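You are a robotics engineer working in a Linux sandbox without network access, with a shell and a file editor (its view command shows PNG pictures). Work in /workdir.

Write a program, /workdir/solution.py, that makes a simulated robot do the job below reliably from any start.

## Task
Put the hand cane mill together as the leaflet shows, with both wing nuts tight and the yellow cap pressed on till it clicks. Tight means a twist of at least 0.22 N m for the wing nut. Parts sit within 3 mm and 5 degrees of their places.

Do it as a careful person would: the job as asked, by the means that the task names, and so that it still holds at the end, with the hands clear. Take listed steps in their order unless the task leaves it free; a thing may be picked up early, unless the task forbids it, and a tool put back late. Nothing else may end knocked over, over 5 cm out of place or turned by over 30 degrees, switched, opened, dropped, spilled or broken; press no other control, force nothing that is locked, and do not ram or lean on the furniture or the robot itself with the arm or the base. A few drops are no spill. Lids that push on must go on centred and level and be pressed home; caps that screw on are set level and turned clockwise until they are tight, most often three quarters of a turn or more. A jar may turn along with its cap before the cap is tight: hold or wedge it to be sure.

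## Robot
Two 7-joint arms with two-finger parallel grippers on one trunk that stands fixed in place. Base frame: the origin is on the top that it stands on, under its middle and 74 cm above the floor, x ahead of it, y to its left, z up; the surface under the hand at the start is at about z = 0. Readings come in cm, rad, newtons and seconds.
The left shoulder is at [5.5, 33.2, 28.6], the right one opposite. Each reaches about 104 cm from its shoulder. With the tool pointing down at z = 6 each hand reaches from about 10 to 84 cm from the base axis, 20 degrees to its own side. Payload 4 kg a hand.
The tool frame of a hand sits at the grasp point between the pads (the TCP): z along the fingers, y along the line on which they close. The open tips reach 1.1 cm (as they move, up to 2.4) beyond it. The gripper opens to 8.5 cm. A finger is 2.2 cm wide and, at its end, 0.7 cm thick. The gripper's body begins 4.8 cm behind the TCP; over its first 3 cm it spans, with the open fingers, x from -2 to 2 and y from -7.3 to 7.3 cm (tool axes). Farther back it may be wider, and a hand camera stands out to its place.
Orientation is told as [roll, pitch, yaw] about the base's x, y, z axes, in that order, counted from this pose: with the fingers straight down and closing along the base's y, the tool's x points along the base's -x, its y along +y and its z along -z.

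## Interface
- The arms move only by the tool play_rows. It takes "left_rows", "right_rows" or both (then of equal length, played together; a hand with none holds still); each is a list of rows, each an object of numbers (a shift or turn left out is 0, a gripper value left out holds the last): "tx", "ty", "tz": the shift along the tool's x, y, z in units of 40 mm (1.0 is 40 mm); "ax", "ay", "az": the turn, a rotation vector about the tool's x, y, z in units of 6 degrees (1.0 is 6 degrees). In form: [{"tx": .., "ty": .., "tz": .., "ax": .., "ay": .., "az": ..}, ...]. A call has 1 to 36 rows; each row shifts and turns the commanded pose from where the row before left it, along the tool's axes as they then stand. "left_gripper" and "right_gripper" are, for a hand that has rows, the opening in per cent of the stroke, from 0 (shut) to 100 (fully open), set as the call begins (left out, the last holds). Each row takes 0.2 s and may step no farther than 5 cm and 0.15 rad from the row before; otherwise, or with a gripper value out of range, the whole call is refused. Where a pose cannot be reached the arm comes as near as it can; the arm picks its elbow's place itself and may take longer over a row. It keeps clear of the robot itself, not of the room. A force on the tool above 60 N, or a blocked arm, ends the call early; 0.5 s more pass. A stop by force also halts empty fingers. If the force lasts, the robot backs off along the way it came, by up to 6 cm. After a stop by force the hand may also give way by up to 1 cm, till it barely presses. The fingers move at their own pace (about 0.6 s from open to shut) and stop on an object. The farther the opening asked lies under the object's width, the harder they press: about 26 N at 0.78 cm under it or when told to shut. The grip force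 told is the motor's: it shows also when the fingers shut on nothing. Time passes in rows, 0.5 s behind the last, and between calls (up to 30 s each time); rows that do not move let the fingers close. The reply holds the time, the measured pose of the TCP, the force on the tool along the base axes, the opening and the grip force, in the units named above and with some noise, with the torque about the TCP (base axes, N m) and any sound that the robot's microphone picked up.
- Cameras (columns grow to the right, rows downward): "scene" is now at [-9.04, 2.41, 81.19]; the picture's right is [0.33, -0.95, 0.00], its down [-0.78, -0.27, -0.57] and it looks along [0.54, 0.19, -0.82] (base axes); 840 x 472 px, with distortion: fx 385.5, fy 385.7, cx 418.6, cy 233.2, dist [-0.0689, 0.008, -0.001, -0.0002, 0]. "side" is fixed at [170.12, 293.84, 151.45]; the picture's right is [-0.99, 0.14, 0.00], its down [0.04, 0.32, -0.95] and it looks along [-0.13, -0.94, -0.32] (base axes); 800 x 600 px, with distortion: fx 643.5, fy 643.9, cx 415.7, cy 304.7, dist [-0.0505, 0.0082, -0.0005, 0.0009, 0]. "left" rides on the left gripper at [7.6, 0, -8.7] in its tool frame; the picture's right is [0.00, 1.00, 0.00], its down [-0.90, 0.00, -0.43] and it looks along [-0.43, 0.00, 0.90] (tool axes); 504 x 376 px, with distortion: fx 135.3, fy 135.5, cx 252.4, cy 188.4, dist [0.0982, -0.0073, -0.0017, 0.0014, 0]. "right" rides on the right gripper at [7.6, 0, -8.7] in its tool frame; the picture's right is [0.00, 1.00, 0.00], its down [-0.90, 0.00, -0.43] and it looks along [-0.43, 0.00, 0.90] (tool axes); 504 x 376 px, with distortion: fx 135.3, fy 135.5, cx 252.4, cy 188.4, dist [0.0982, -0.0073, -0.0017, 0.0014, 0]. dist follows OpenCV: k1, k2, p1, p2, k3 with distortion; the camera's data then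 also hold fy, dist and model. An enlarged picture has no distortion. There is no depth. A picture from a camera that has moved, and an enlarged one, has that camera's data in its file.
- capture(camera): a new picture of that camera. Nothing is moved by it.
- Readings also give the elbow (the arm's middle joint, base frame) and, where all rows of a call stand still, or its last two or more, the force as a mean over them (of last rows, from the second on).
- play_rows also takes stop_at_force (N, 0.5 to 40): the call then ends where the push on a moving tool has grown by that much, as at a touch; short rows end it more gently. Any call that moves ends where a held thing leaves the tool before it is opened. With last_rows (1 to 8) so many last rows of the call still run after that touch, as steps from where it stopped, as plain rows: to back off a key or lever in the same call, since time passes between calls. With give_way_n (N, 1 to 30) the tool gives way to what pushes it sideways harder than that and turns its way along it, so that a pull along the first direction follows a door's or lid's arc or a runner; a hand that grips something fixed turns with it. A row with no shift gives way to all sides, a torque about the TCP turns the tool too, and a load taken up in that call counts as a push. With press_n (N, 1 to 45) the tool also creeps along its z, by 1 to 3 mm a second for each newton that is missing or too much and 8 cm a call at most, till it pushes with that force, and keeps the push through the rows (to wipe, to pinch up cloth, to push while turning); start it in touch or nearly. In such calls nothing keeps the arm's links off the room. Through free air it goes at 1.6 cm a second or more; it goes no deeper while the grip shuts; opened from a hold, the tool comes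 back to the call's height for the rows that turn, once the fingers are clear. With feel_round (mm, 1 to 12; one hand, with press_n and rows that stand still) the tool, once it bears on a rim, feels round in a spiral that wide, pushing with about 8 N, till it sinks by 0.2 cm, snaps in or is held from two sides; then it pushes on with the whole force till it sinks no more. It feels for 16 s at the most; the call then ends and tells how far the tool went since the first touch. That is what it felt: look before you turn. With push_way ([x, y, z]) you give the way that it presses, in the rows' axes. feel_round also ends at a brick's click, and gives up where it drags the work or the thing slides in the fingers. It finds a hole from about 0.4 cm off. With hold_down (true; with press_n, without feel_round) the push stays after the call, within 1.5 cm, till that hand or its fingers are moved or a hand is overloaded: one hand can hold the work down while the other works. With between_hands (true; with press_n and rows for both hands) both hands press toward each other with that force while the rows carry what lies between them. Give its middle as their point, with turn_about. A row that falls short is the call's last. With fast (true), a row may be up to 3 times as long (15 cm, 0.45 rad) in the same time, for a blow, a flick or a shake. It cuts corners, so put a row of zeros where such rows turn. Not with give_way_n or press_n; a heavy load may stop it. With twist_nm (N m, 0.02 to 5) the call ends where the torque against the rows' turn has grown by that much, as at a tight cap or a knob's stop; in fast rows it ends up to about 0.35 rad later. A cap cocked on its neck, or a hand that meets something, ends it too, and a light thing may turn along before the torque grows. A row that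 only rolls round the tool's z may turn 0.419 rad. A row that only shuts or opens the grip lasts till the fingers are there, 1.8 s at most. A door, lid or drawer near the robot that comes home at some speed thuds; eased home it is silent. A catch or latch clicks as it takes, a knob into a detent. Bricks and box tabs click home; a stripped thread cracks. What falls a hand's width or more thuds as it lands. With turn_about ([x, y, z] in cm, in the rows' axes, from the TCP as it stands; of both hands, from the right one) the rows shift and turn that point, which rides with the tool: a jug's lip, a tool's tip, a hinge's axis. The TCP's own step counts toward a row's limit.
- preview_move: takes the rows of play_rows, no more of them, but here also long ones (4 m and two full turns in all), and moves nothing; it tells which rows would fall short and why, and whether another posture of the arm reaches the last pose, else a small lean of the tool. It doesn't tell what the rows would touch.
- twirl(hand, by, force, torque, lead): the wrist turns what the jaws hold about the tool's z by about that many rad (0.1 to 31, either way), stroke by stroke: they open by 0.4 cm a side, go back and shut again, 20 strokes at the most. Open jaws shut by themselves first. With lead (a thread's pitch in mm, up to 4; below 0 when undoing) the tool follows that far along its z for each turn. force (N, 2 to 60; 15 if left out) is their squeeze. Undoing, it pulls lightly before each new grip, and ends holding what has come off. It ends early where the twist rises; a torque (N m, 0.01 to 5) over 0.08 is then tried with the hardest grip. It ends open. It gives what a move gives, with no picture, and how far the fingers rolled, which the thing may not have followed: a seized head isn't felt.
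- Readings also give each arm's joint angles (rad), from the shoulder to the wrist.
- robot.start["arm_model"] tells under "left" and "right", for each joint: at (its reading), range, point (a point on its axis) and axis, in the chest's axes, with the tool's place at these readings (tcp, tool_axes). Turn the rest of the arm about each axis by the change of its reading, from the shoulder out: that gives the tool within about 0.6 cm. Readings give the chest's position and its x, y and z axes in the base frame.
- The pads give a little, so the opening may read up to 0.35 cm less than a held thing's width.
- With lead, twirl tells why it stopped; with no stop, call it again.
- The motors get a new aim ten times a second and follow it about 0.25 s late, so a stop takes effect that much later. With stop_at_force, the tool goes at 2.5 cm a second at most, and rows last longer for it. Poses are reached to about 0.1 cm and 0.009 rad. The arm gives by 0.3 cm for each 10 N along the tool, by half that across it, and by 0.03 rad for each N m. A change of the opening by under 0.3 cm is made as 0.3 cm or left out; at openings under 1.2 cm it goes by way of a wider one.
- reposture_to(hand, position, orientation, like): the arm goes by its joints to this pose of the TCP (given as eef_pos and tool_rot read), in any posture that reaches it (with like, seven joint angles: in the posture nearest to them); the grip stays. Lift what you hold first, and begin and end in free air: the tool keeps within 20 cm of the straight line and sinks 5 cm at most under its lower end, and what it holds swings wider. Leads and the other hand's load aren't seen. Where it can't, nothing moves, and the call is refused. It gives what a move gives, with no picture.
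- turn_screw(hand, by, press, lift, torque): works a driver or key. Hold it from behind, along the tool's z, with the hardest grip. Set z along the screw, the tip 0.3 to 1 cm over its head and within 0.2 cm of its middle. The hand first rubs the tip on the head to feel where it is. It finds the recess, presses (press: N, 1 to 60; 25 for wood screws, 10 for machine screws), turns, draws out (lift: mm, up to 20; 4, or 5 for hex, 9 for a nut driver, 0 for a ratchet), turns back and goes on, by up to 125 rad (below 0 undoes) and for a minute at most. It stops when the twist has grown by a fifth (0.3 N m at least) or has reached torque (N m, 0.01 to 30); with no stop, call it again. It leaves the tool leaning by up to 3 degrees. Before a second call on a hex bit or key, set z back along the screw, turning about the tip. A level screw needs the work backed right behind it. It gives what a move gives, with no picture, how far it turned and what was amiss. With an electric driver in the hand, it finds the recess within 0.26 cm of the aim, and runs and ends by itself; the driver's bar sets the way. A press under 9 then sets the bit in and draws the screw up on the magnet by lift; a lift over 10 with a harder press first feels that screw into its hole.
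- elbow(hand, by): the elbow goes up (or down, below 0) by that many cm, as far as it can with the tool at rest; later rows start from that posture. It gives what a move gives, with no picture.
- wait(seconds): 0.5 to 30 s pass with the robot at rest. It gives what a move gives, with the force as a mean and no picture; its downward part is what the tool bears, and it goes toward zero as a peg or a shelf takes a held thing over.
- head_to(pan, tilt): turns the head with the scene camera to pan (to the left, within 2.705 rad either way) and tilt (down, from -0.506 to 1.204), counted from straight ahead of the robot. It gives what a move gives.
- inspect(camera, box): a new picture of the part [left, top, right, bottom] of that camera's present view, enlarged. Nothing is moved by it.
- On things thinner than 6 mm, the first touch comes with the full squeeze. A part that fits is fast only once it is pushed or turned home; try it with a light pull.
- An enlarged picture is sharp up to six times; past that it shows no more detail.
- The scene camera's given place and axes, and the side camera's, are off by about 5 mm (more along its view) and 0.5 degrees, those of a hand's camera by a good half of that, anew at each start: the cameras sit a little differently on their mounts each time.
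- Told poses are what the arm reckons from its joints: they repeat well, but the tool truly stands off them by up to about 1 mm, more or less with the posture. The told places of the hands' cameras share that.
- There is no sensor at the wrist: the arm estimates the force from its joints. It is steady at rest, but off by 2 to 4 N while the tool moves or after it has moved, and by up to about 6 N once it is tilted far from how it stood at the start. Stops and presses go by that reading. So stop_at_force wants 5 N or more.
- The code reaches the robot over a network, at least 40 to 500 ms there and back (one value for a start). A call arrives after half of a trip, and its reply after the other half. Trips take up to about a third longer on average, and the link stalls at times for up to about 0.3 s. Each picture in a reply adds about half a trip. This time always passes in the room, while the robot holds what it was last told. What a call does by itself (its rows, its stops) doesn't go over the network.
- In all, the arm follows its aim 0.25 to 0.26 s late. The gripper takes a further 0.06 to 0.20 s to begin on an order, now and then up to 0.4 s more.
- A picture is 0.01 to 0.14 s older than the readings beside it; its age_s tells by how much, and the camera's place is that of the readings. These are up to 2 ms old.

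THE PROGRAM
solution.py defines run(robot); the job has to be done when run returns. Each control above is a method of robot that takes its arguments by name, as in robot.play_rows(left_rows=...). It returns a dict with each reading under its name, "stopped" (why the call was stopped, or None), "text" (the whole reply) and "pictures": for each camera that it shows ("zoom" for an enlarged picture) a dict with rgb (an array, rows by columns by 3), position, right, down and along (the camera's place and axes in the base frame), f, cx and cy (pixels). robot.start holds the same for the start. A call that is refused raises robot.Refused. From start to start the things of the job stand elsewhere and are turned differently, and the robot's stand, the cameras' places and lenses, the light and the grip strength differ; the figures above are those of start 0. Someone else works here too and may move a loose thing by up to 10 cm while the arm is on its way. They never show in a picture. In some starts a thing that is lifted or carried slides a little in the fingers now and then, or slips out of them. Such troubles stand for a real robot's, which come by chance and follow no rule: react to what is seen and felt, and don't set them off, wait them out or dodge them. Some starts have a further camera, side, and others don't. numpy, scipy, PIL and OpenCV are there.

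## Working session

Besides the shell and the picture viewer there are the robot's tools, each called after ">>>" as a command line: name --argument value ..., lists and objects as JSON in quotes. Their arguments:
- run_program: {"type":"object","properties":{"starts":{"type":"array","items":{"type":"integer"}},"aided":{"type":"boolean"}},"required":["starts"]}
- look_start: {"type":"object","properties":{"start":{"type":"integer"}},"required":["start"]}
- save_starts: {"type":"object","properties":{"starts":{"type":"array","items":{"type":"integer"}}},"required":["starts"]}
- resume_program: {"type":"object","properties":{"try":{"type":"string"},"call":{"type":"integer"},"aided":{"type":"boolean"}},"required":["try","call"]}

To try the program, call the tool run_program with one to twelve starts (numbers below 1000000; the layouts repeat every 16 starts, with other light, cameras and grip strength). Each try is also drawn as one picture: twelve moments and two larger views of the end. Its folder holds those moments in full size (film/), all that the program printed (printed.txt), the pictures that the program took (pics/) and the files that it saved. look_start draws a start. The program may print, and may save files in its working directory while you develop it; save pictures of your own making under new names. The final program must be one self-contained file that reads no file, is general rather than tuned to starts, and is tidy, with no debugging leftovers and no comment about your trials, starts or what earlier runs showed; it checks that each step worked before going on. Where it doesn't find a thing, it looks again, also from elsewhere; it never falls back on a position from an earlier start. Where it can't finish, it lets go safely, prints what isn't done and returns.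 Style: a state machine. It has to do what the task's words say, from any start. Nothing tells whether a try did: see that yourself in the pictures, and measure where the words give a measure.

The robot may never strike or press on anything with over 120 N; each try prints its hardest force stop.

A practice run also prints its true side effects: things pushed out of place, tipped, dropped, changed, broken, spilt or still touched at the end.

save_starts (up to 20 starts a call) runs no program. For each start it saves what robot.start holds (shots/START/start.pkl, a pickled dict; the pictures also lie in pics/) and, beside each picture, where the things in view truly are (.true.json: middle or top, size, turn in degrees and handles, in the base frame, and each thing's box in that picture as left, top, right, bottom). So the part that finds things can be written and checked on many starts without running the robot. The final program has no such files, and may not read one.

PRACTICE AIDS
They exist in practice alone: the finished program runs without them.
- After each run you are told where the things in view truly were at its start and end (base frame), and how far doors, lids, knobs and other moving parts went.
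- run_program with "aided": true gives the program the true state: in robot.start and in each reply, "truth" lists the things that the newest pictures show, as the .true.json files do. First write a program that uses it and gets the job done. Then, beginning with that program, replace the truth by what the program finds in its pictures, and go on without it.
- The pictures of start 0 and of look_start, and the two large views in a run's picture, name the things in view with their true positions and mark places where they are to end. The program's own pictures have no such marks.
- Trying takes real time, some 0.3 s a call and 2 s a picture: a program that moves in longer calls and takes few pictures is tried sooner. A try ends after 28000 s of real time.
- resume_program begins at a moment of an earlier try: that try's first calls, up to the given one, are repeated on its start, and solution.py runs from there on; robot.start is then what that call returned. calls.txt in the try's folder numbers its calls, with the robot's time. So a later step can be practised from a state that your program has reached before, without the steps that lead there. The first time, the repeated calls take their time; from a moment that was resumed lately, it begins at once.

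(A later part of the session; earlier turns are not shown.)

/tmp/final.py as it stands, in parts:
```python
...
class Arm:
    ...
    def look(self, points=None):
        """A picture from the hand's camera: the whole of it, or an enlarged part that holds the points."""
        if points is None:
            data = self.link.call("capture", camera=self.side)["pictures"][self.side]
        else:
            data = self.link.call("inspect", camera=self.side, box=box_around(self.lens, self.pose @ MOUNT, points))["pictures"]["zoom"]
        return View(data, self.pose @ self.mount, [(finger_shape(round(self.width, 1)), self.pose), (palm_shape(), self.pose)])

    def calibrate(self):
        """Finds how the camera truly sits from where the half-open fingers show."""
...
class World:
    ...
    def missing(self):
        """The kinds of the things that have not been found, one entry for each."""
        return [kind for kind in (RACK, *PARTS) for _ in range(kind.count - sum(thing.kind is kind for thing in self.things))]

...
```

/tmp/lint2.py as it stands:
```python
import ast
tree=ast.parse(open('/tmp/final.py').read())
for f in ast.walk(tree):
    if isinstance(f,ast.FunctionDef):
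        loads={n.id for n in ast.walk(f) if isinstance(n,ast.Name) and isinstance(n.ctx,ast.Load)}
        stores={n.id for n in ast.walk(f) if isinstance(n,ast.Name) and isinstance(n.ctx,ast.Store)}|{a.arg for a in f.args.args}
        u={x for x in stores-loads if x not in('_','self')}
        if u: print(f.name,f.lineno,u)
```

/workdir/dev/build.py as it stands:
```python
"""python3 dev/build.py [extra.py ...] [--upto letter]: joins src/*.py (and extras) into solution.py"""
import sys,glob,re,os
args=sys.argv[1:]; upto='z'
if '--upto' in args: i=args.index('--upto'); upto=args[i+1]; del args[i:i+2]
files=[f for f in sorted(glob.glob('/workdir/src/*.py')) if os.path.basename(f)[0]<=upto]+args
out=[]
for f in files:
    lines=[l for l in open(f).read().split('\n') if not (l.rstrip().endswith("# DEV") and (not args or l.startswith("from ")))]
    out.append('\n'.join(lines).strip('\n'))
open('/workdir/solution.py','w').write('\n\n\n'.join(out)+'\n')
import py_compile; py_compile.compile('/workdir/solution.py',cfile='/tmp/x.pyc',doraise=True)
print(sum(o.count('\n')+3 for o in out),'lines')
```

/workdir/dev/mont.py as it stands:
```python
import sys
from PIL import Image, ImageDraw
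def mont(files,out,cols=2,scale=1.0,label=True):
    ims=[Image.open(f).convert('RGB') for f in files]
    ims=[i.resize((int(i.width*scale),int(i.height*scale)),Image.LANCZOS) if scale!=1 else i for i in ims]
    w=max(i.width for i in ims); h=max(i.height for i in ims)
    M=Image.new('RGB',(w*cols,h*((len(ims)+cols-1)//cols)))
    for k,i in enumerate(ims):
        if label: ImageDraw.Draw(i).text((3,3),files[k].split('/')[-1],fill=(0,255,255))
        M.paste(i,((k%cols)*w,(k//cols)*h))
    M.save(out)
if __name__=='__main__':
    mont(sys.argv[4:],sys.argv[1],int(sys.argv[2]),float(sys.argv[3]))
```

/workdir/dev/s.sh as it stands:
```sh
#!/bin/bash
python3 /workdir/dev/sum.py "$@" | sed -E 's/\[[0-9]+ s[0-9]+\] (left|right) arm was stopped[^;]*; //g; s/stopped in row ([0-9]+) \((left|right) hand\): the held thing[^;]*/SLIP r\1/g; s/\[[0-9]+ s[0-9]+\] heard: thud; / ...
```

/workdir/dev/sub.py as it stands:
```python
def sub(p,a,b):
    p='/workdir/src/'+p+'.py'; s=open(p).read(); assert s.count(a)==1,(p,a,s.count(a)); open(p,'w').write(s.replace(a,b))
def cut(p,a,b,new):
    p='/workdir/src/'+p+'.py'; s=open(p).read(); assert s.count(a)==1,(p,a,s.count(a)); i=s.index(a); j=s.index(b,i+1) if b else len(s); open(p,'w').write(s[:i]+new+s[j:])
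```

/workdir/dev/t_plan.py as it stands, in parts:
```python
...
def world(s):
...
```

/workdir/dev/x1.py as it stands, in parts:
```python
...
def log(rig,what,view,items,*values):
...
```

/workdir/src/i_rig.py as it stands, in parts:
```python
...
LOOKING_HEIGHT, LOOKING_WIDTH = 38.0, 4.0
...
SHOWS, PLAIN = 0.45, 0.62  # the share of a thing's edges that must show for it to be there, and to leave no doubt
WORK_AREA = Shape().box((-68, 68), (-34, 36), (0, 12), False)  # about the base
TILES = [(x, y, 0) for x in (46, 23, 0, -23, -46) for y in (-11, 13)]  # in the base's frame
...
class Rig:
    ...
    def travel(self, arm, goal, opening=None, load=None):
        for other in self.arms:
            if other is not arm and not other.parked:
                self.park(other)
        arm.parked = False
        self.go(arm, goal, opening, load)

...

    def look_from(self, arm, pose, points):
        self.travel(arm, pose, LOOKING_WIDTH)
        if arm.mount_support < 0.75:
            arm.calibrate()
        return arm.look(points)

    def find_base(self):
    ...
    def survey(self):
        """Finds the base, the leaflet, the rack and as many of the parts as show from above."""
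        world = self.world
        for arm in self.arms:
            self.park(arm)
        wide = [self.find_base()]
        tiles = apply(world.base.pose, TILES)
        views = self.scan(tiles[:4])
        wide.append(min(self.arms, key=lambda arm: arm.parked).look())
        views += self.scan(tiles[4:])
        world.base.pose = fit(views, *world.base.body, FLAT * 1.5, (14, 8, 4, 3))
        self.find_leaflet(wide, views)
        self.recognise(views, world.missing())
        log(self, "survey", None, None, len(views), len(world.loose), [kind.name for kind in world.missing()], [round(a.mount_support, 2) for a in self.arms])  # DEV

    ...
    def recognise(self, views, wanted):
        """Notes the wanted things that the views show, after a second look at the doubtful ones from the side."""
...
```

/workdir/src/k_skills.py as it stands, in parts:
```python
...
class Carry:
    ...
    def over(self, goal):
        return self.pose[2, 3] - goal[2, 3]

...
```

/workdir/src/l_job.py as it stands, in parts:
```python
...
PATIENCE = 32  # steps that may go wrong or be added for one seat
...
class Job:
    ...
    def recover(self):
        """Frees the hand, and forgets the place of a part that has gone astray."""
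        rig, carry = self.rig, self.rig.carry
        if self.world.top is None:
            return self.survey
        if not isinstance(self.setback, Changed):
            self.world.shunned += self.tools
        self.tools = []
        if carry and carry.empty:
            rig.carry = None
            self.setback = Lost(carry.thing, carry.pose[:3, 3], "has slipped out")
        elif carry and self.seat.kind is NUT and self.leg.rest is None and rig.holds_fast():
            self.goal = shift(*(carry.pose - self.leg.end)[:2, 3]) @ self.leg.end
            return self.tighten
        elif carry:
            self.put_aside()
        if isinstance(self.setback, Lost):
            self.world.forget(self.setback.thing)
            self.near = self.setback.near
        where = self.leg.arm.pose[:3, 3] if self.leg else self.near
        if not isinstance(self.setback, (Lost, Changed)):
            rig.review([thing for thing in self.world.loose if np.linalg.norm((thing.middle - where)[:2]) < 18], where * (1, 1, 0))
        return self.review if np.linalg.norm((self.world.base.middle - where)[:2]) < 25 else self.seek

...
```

```bash
cd /workdir/runs/055_start81/pics && ls | grep png | sed -n 60,100p | tr '\n' ' '; python3 /workdir/dev/mont.py /tmp/m.png 4 0.65 $(ls | grep png | tail -12 | head -12)
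```

```text
251_zoom.png 256_zoom.png 260_zoom.png 265_zoom.png 270_zoom.png 273_zoom.png 278_zoom.png 285_zoom.png 290_zoom.png 295_zoom.png 300_zoom.png 303_zoom.png 306_zoom.png 311_zoom.png 317_zoom.png 322_zoom.png 325_zoom.png 331_zoom.png 336_zoom.png 340_zoom.png 344_zoom.png 352_zoom.png 357_zoom.png 363_zoom.png 367_zoom.png 370_zoom.png 375_zoom.png 381_zoom.png 386_zoom.png 390_zoom.png 393_zoom.png 402_zoom.png 407_zoom.png 412_zoom.png 417_zoom.png 420_zoom.png 427_zoom.png 432_zoom.png 438_zoom.png 442_zoom.png 445_zoom.png 
```

View /tmp/m.png

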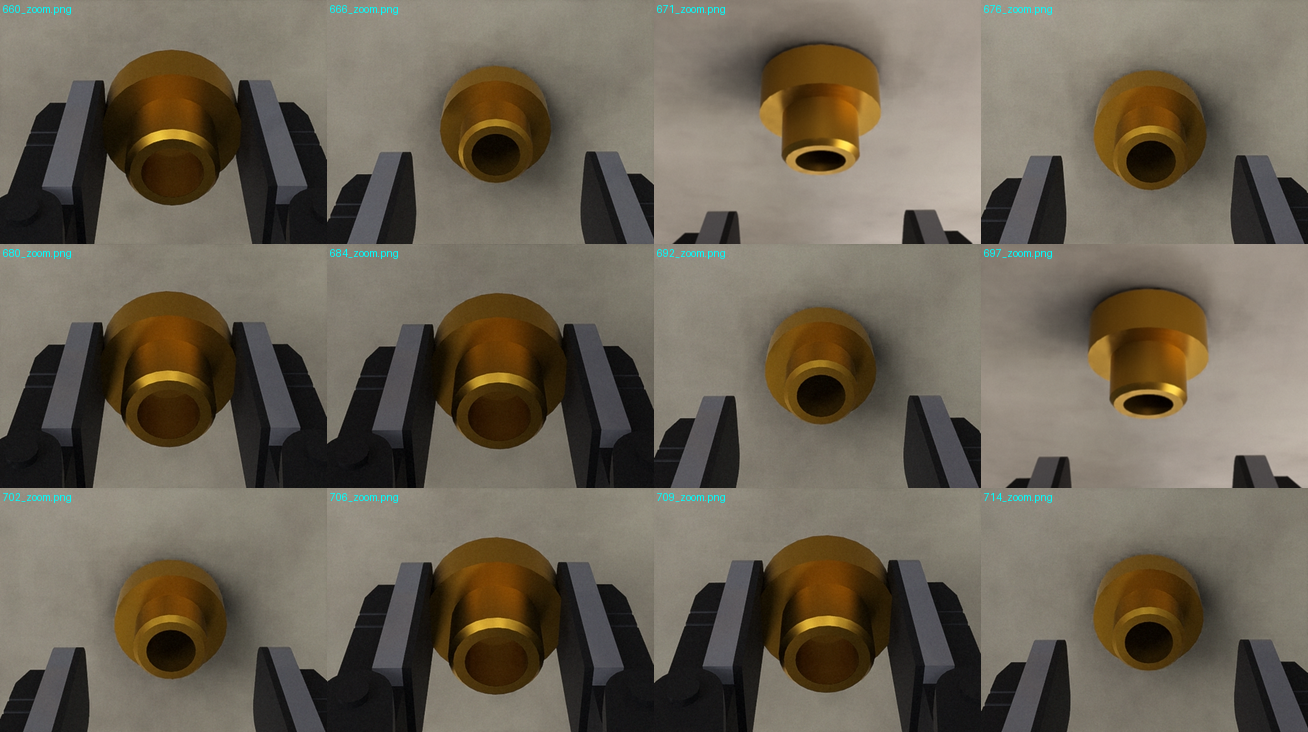

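```bash
cd /workdir && python3 dev/build.py dev/hooks.py dev/x1.py; grep -h "survey" runs/05[0234]_start*/log.txt | awk '{print $(NF-1),$NF}' | tr '\n' ' '; cat runs/055_start81/pics/697_zoom.json | head -c 900
```

```text
2196 lines
[0.85, 0.96] [0.92, 0.94] [0.92, 0.96] [0.8, 0.81] [0.93, 0.94] [0.88, 0.97] [0.9, 0.86] [0.92, 0.86] [0.95, 0.93] [0.94, 0.0] [0.95, 0.94] [0.83, 0.94] [0.92, 0.94] [0.92, 0.95] [0.86, 0.83] [0.86, 0.82] [0.9, 0.95] [0.86, 0.94] [0.88, 0.94] [0.88, 0.91] [0.91, 0.95] [0.86, 0.96] [0.91, 0.87] [0.83, 0.85] [0.86, 0.95] [0.86, 0.86] [0.89, 0.97] [0.92, 0.0] [0.9, 0.94] [0.91, 0.95] [0.94, 0.95] [0.9, 0.94] {"position": [39.39, -7.58, 8.02], "right": [0.7044, -0.7097, -0.0039], "down": [-0.294, -0.2968, 0.9086], "along": [-0.646, -0.6389, -0.4178], "f": 815.6, "cx": 260.4, "cy": 258.4, "age_s": 0.013}
```

>>> run_program --starts '[81]'

```text
start 81: the program ran to its end; ended at 2189 s after 796 calls; force stops 0; side effects: none; picture: runs/056_start81/film.png
truly, at the start (base frame, cm): flanged bush middle [23.2, -32.0, 1.3], turned -171.0 degrees; flanged bush middle [33.4, -20.5, 1.3], turned 101.0 degrees; flanged bush middle [29.2, -5.2, 1.3], turned -36.0 degrees; flanged bush middle [13.3, -23.3, 1.3], turned 6.0 degrees; flanged bush middle [15.9, 5.4, 1.3], turned 118.0 degrees; flanged bush middle [23.4, -27.9, 1.3], turned -86.0 degrees; short-shaft roller middle [17.0, 18.7, 7.7], turned 111.0 degrees; gear middle [54.7, 4.4, 1.2], turned -128.0 degrees; long-shaft roller middle [44.9, -6.2, 9.4], turned -173.0 degrees; gear middle [70.0, 17.2, 1.2], turned 131.0 degrees; short-shaft roller middle [25.9, -18.1, 2.6], turned -126.0 degrees; gear middle [57.2, 49.9, 1.2], turned 84.0 degrees; bearing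 plate middle [40.1, 24.7, 0.7], turned -139.0 degrees; crank middle [64.1, 43.6, 3.9], turned -112.0 degrees; cane guide middle [54.9, 37.6, 4.5], turned 140.0 degrees; wing nut middle [87.6, 33.4, 0.7], turned 39.0 degrees
truly, at the end (base frame, cm): flanged bush middle [35.1, 6.8, 4.6], turned 128.0 degrees; flanged bush middle [39.0, 10.5, 15.6], turned -2.0 degrees; flanged bush middle [42.9, 14.5, 4.6], turned -21.0 degrees; flanged bush middle [35.1, 6.8, 15.6], turned -98.0 degrees; flanged bush middle [38.9, 10.5, 4.6], turned 65.0 degrees; flanged bush middle [42.9, 14.4, 15.6], turned -142.0 degrees; short-shaft roller middle [35.1, 6.8, 11.5], turned 90.0 degrees; gear middle [35.1, 6.8, 18.0], turned -99.0 degrees; long-shaft roller middle [39.0, 10.5, 13.2], turned -74.0 degrees; gear middle [39.0, 10.5, 18.0], turned 175.0 degrees; short-shaft roller middle [42.9, 14.5, 11.5], turned 17.0 degrees; gear middle [42.9, 14.5, 18.0], turned 129.0 degrees; bearing plate middle [39.0, 10.6, 14.9], turned 45.0 degrees; crank middle [42.9, 14.6, 22.9], turned 46.0 degrees; cane guide middle [40.2, 5.5, 7.7], turned -135.0 degrees; wing nut middle [47.7, 19.5, 16.8], turned 35.0 degrees
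The mill is put together.
```

```bash
cd /workdir && grep -h "survey" runs/056_start81/log.txt; awk '$1+0>=240 && $1+0<=400' runs/056_start81/log.txt | grep -v " down \| line \| lower " | cut -c1-140 | head -60; grep -l "0.0\]" runs/05[0234]_start*/log.txt | xargs grep -l "survey.* 0.0\]"
```

```text
49 survey 14 18 [] [0.92, 0.0]
240 sight 0.83 [.10 -.00 .00 .00 .00 .00]
244 check 0.87 [.13 -.00 .30 .53 .06 -.32] 3.20 0.40
247 check 0.88 [.01 -.00 -.01 .29 .45 -.02] 3.20 -1.10
247 aim 0.63 [.42 -.34 -.02 -.00 -.00 .17]
250 check 0.85 [-.03 .01 .04 .65 -1.3 .85] 3.20 0.10
250 aim 0.49 [.35 -.25 -.03 .00 -.00 .83]
254 feel  it sank and bears again, or is held from two [-.18 .25 -.39 2.0 1.1 .42]
255 check 0.87 [-.04 -.01 -.11 -.15 2.4 .76] 3.17 1.00
259 sits 0.88 [-.02 .15 -.26 .26 -1.2 .35]
259 CHOOSE 9 bush 1.45 ('bush', '[13.3 -23.2 1.5]', 'left', False, 20, 0, None) 697.80
264 sight 0.88 [.00 -.16 .00 -.00 .00 .00]
268 check 0.88 [-.03 .00 -.02 -.02 -1.1 .12] 2.95 0.50
271 check 0.87 [.01 -.00 -.00 -.00 .33 .04] 2.95 0.90
271 aim 0.84 [.17 .03 .02 .00 -.00 .17]
274 check 0.90 [.00 .00 -.00 .11 -.07 .10] 2.95 1.30
274 aim 0.86 [.19 .04 -.00 .00 -.00 -.02]
279 sits 0.94 [.01 -.02 .08 .19 -.18 -.14]
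279 CHOOSE 10 bush 7.12 ('bush', '[23.4 -27.9 1.0]', 'right', False, 40, 1, 3) 748.50
284 sight 0.49 [.40 .19 .00 .00 -.00 .00]
284 other 0.87 None [.12 -.05 -.31 1.0 .09 1.5]
284 CHOOSE 10 bush 12.34 ('bush', '[23.5 -27.9 .69]', 'left', False, 20, None, 1) 765.80
289 sight 0.85 [.03 .01 .32 -.84 -.65 -.38]
293 check 0.79 [.01 -.00 -.01 -.14 -.74 -.08] 3.13 -0.50
296 check 0.77 [-.00 -.00 .00 -.01 -.04 -.23] 3.13 -0.10
301 sight 0.90 [.01 -.00 .00 .00 -.00 -.00]
301 CHOOSE 10 bush 7.12 ('bush', '[30.6 -16.3 1.0]', 'right', False, 40, 1, 3) 811.40
306 sight 0.45 [.32 .06 .00 -.00 -.00 -.00]
306 other 0.84 None [-.05 -.01 -.32 1.2 -.54 .01]
306 CHOOSE 10 bush 12.14 ('bush', '[30.5 -16.3 .68]', 'left', False, 0, None, 1) 830.00
311 sight 0.83 [-.02 -.08 .34 -1.9 .78 21.5]
315 check 0.77 [.01 .06 -.01 -.14 .13 .10] 3.10 -0.10
318 check 0.76 [-.00 .00 .00 .01 .46 -.18] 3.10 0.40
323 sight 0.84 [.00 -.06 .00 -.00 .00 .00]
323 CHOOSE 10 bush 7.12 ('bush', '[30.6 -16.3 1.0]', 'right', False, 40, 1, 3) 874.80
328 sight 0.42 [.27 -.30 .00 -.00 .00 -.00]
328 other 0.85 None [-.02 .05 -.31 .02 -1.5 1.2]
328 CHOOSE 10 bush 12.16 ('bush', '[30.6 -16.2 .69]', 'left', False, 0, None, 1) 892.30
333 sight 0.86 [-.04 .05 .34 -.26 2.1 -2.3]
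337 check 0.78 [.02 .04 .03 .03 -.81 -.19] 3.17 0.00
340 check 0.79 [.00 .00 -.00 .04 .03 -.40] 3.17 1.20
345 sight 0.86 [.00 .03 .00 .00 .00 -.00]
345 CHOOSE 10 bush 7.12 ('bush', '[30.6 -16.2 1.0]', 'right', False, 40, 1, 3) 936.70
350 sight 0.47 [.38 .26 .00 -.00 -.00 -.00]
350 other 0.88 None [.08 .01 -.32 1.1 .05 .58]
350 CHOOSE 10 bush 12.15 ('bush', '[30.7 -16.1 .68]', 'left', False, 0, None, 1) 954.40
355 sight 0.83 [-.01 .03 .35 -.11 -.00 -.34]
359 check 0.74 [.01 -.06 .02 -.18 -.66 -.13] 3.17 -0.30
362 check 0.74 [.00 -.00 -.00 -.01 -.00 -.62] 3.17 -0.20
367 sight 0.82 [.01 -.02 .00 .00 -.00 -.00]
367 CHOOSE 10 bush 7.12 ('bush', '[30.6 -16.2 1.0]', 'right', False, 40, 1, 3) 999.40
372 sight 0.44 [.35 .24 .00 -.00 -.00 -.00]
372 other 0.86 None [.02 -.03 -.34 .94 -.20 .36]
372 CHOOSE 10 bush 12.14 ('bush', '[30.6 -16.3 .66]', 'left', False, 0, None, 1) 1016.80
377 sight 0.80 [-.02 .03 .36 -.11 .13 .44]
381 check 0.74 [.03 -.01 .02 -.27 -.52 -.06] 3.17 0.10
384 check 0.74 [-.00 -.00 .00 -.12 .02 .05] 3.17 -0.60
389 sight 0.82 [.00 -.03 .00 .00 -.00 .00]
389 CHOOSE 10 bush 7.12 ('bush', '[30.6 -16.3 1.0]', 'right', False, 40, 1, 3) 1061.60
394 sight 0.49 [.27 .23 .00 .00 -.00 .00]
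394 other 0.87 None [-.02 -.02 -.31 1.1 -.12 .87]
runs/052_start49/log.txt
runs/054_start65/log.txt
```

```bash
cd /workdir && cat > /tmp/e.py <<'E'
exec(open('/workdir/dev/sub.py').read())
sub('i_rig',"""WORK_AREA = ""","""CALIBRATED = 0.75  # the share of the fingers' edges that must fit for a camera's mount to count as known
WORK_AREA = """)
sub('i_rig',"""    def look_from(self, arm, pose, points):
        self.travel(arm, pose, LOOKING_WIDTH)
        if arm.mount_support < 0.75:
            arm.calibrate()
        return arm.look(points)
""","""    def hover(self, arm, pose):
        \"\"\"Brings the empty hand to a pose high over the table, and calibrates its camera there if need be.\"\"\"
        self.travel(arm, pose, LOOKING_WIDTH)
        if arm.mount_support < CALIBRATED:
            arm.calibrate()

    def look_from(self, arm, pose, points):
        self.hover(arm, pose)
        return arm.look(points)
""")
sub('i_rig',"""        self.recognise(views, world.missing())
        log(self, "survey\"""","""        self.recognise(views, world.missing())
        for arm, out in itertools.product(self.arms, (35, 45)):
            if arm.mount_support < CALIBRATED:
                self.hover(arm, arm.over(-0.6 * arm.sign, out, LOOKING_HEIGHT))
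        log(self, "survey\"""")
sub('i_rig','''"""Finds the base, the leaflet, the rack and as many of the parts as show from above."""''',
'''"""Finds the base, the leaflet, the rack and as many of the parts as show from above, and readies both cameras."""''')
sub('l_job',"""        if not isinstance(self.setback, Changed):
            self.world.shunned""","""        if not isinstance(self.setback, Changed) or self.tries > PATIENCE // 4:
            self.world.shunned""")
E
python3 /tmp/e.py && python3 dev/build.py dev/hooks.py dev/x1.py
```

```text
2204 lines
```

>>> run_program --starts '[81,113]'

```text
start 81: the program ran to its end; ended at 1881 s after 679 calls; force stops 0; side effects: none; picture: runs/057_start81/film.png
truly, at the start (base frame, cm): flanged bush middle [23.2, -32.0, 1.3], turned -171.0 degrees; flanged bush middle [33.4, -20.5, 1.3], turned 101.0 degrees; flanged bush middle [29.2, -5.2, 1.3], turned -36.0 degrees; flanged bush middle [13.3, -23.3, 1.3], turned 6.0 degrees; flanged bush middle [15.9, 5.4, 1.3], turned 118.0 degrees; flanged bush middle [23.4, -27.9, 1.3], turned -86.0 degrees; short-shaft roller middle [17.0, 18.7, 7.7], turned 111.0 degrees; gear middle [54.7, 4.4, 1.2], turned -128.0 degrees; long-shaft roller middle [44.9, -6.2, 9.4], turned -173.0 degrees; gear middle [70.0, 17.2, 1.2], turned 131.0 degrees; short-shaft roller middle [25.9, -18.1, 2.6], turned -126.0 degrees; gear middle [57.2, 49.9, 1.2], turned 84.0 degrees; bearing plate middle [40.1, 24.7, 0.7], turned -139.0 degrees; crank middle [64.1, 43.6, 3.9], turned -112.0 degrees; cane guide middle [54.9, 37.6, 4.5], turned 140.0 degrees; wing nut middle [87.6, 33.4, 0.7], turned 39.0 degrees
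truly, at the end (base frame, cm): flanged bush middle [35.0, 6.7, 4.6], turned 130.0 degrees; flanged bush middle [39.0, 10.6, 15.6], turned 137.0 degrees; flanged bush middle [42.8, 14.5, 4.6], turned -51.0 degrees; flanged bush middle [35.0, 6.7, 15.6], turned -171.0 degrees; flanged bush middle [38.8, 10.6, 4.6], turned 54.0 degrees; flanged bush middle [42.8, 14.5, 15.6], turned 159.0 degrees; short-shaft roller middle [35.0, 6.7, 11.5], turned 18.0 degrees; gear middle [39.0, 10.7, 18.0], turned -125.0 degrees; long-shaft roller middle [38.9, 10.6, 13.2], turned -73.0 degrees; gear middle [35.0, 6.7, 18.0], turned 129.0 degrees; short-shaft roller middle [42.8, 14.5, 11.5], turned 78.0 degrees; gear middle [42.8, 14.5, 18.0], turned 129.0 degrees; bearing plate middle [38.9, 10.6, 14.9], turned 45.0 degrees; crank middle [42.9, 14.9, 22.8], turned 47.0 degrees; cane guide middle [40.1, 5.5, 7.7], turned -136.0 degrees; wing nut middle [47.7, 19.5, 16.8], turned 48.0 degrees
The mill is put together.

start 113: the program ran to its end; ended at 1552 s after 654 calls; force stops 0; side effects: none; picture: runs/057_start113/film.png
truly, at the start (base frame, cm): flanged bush middle [23.2, -32.1, 1.3], turned -171.0 degrees; flanged bush middle [33.4, -20.5, 1.3], turned 101.0 degrees; flanged bush middle [29.2, -5.2, 1.3], turned -36.0 degrees; flanged bush middle [13.3, -23.3, 1.3], turned 6.0 degrees; flanged bush middle [15.9, 5.4, 1.3], turned 118.0 degrees; flanged bush middle [23.4, -27.9, 1.3], turned -86.0 degrees; short-shaft roller middle [17.0, 18.7, 7.7], turned 111.0 degrees; gear middle [54.7, 4.4, 1.2], turned -128.0 degrees; long-shaft roller middle [44.9, -6.2, 9.4], turned -173.0 degrees; gear middle [70.0, 17.2, 1.2], turned 131.0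 degrees; short-shaft roller middle [25.9, -18.1, 2.6], turned -126.0 degrees; gear middle [57.2, 49.9, 1.2], turned 84.0 degrees; bearing plate middle [40.1, 24.6, 0.7], turned -139.0 degrees; crank middle [64.1, 43.6, 3.9], turned -112.0 degrees; cane guide middle [54.9, 37.5, 4.5], turned 140.0 degrees; wing nut middle [87.6, 33.4, 0.7], turned 39.0 degrees
truly, at the end (base frame, cm): flanged bush middle [35.0, 6.7, 4.6], turned 129.0 degrees; flanged bush middle [38.9, 10.7, 15.6], turned 3.0 degrees; flanged bush middle [42.8, 14.5, 4.6], turned -21.0 degrees; flanged bush middle [35.0, 6.7, 15.6], turned -172.0 degrees; flanged bush middle [38.8, 10.6, 4.6], turned 56.0 degrees; flanged bush middle [42.8, 14.5, 15.6], turned -158.0 degrees; short-shaft roller middle [35.0, 6.7, 11.5], turned 17.0 degrees; gear middle [38.8, 10.7, 18.0], turned -62.0 degrees; long-shaft roller middle [38.8, 10.7, 13.2], turned -71.0 degrees; gear middle [35.0, 6.7, 18.0], turned -110.0 degrees; short-shaft roller middle [42.8, 14.5, 11.5], turned 80.0 degrees; gear middle [42.8, 14.5, 18.0], turned 140.0 degrees; bearing plate middle [38.9, 10.7, 14.9], turned 45.0 degrees; crank middle [42.5, 15.0, 22.9], turned 49.0 degrees; cane guide middle [40.2, 5.5, 7.7], turned -135.0 degrees; wing nut middle [47.7, 19.4, 16.8], turned 52.0 degrees
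The mill is put together.
```

```bash
cd /workdir && grep -h "survey" runs/057_start*/log.txt; dev/s.sh 057 | cut -c1-400; python3 dev/build.py && cp solution.py /tmp/final.py && python3 /tmp/lint2.py; python3 /tmp/lint.py | grep -v "unused local"; grep -c "DEV\|log(self" solution.py
```

```text
54 survey 14 18 [] [0.89, 0.83]
57 survey 15 18 [] [0.92, 0.86]
057_start81 calls 677 t1808.80: [136 s3] feel>-.02; [235 s7] feel>-.40; [245 s8] bush is not where it was; [251 s8] sits 0.22 [.00 -.02 .20; [254 s8] sits 0.35 [-.41 -.25 -.13; [257 s8] sits 0.22 [.24 -.18 .75; [382 s11] feel>.80; [660 s17] feel>.09; [677 s17] The mill is put together.
057_start113 calls 652 t1501.50: [223 s7] feel>-.03; [619 s16] feel>.06; [652 s17] The mill is put together.
2108 lines
undefined set()
unused globals {'run'}
unread attrs set()
triple blanks []
0
```

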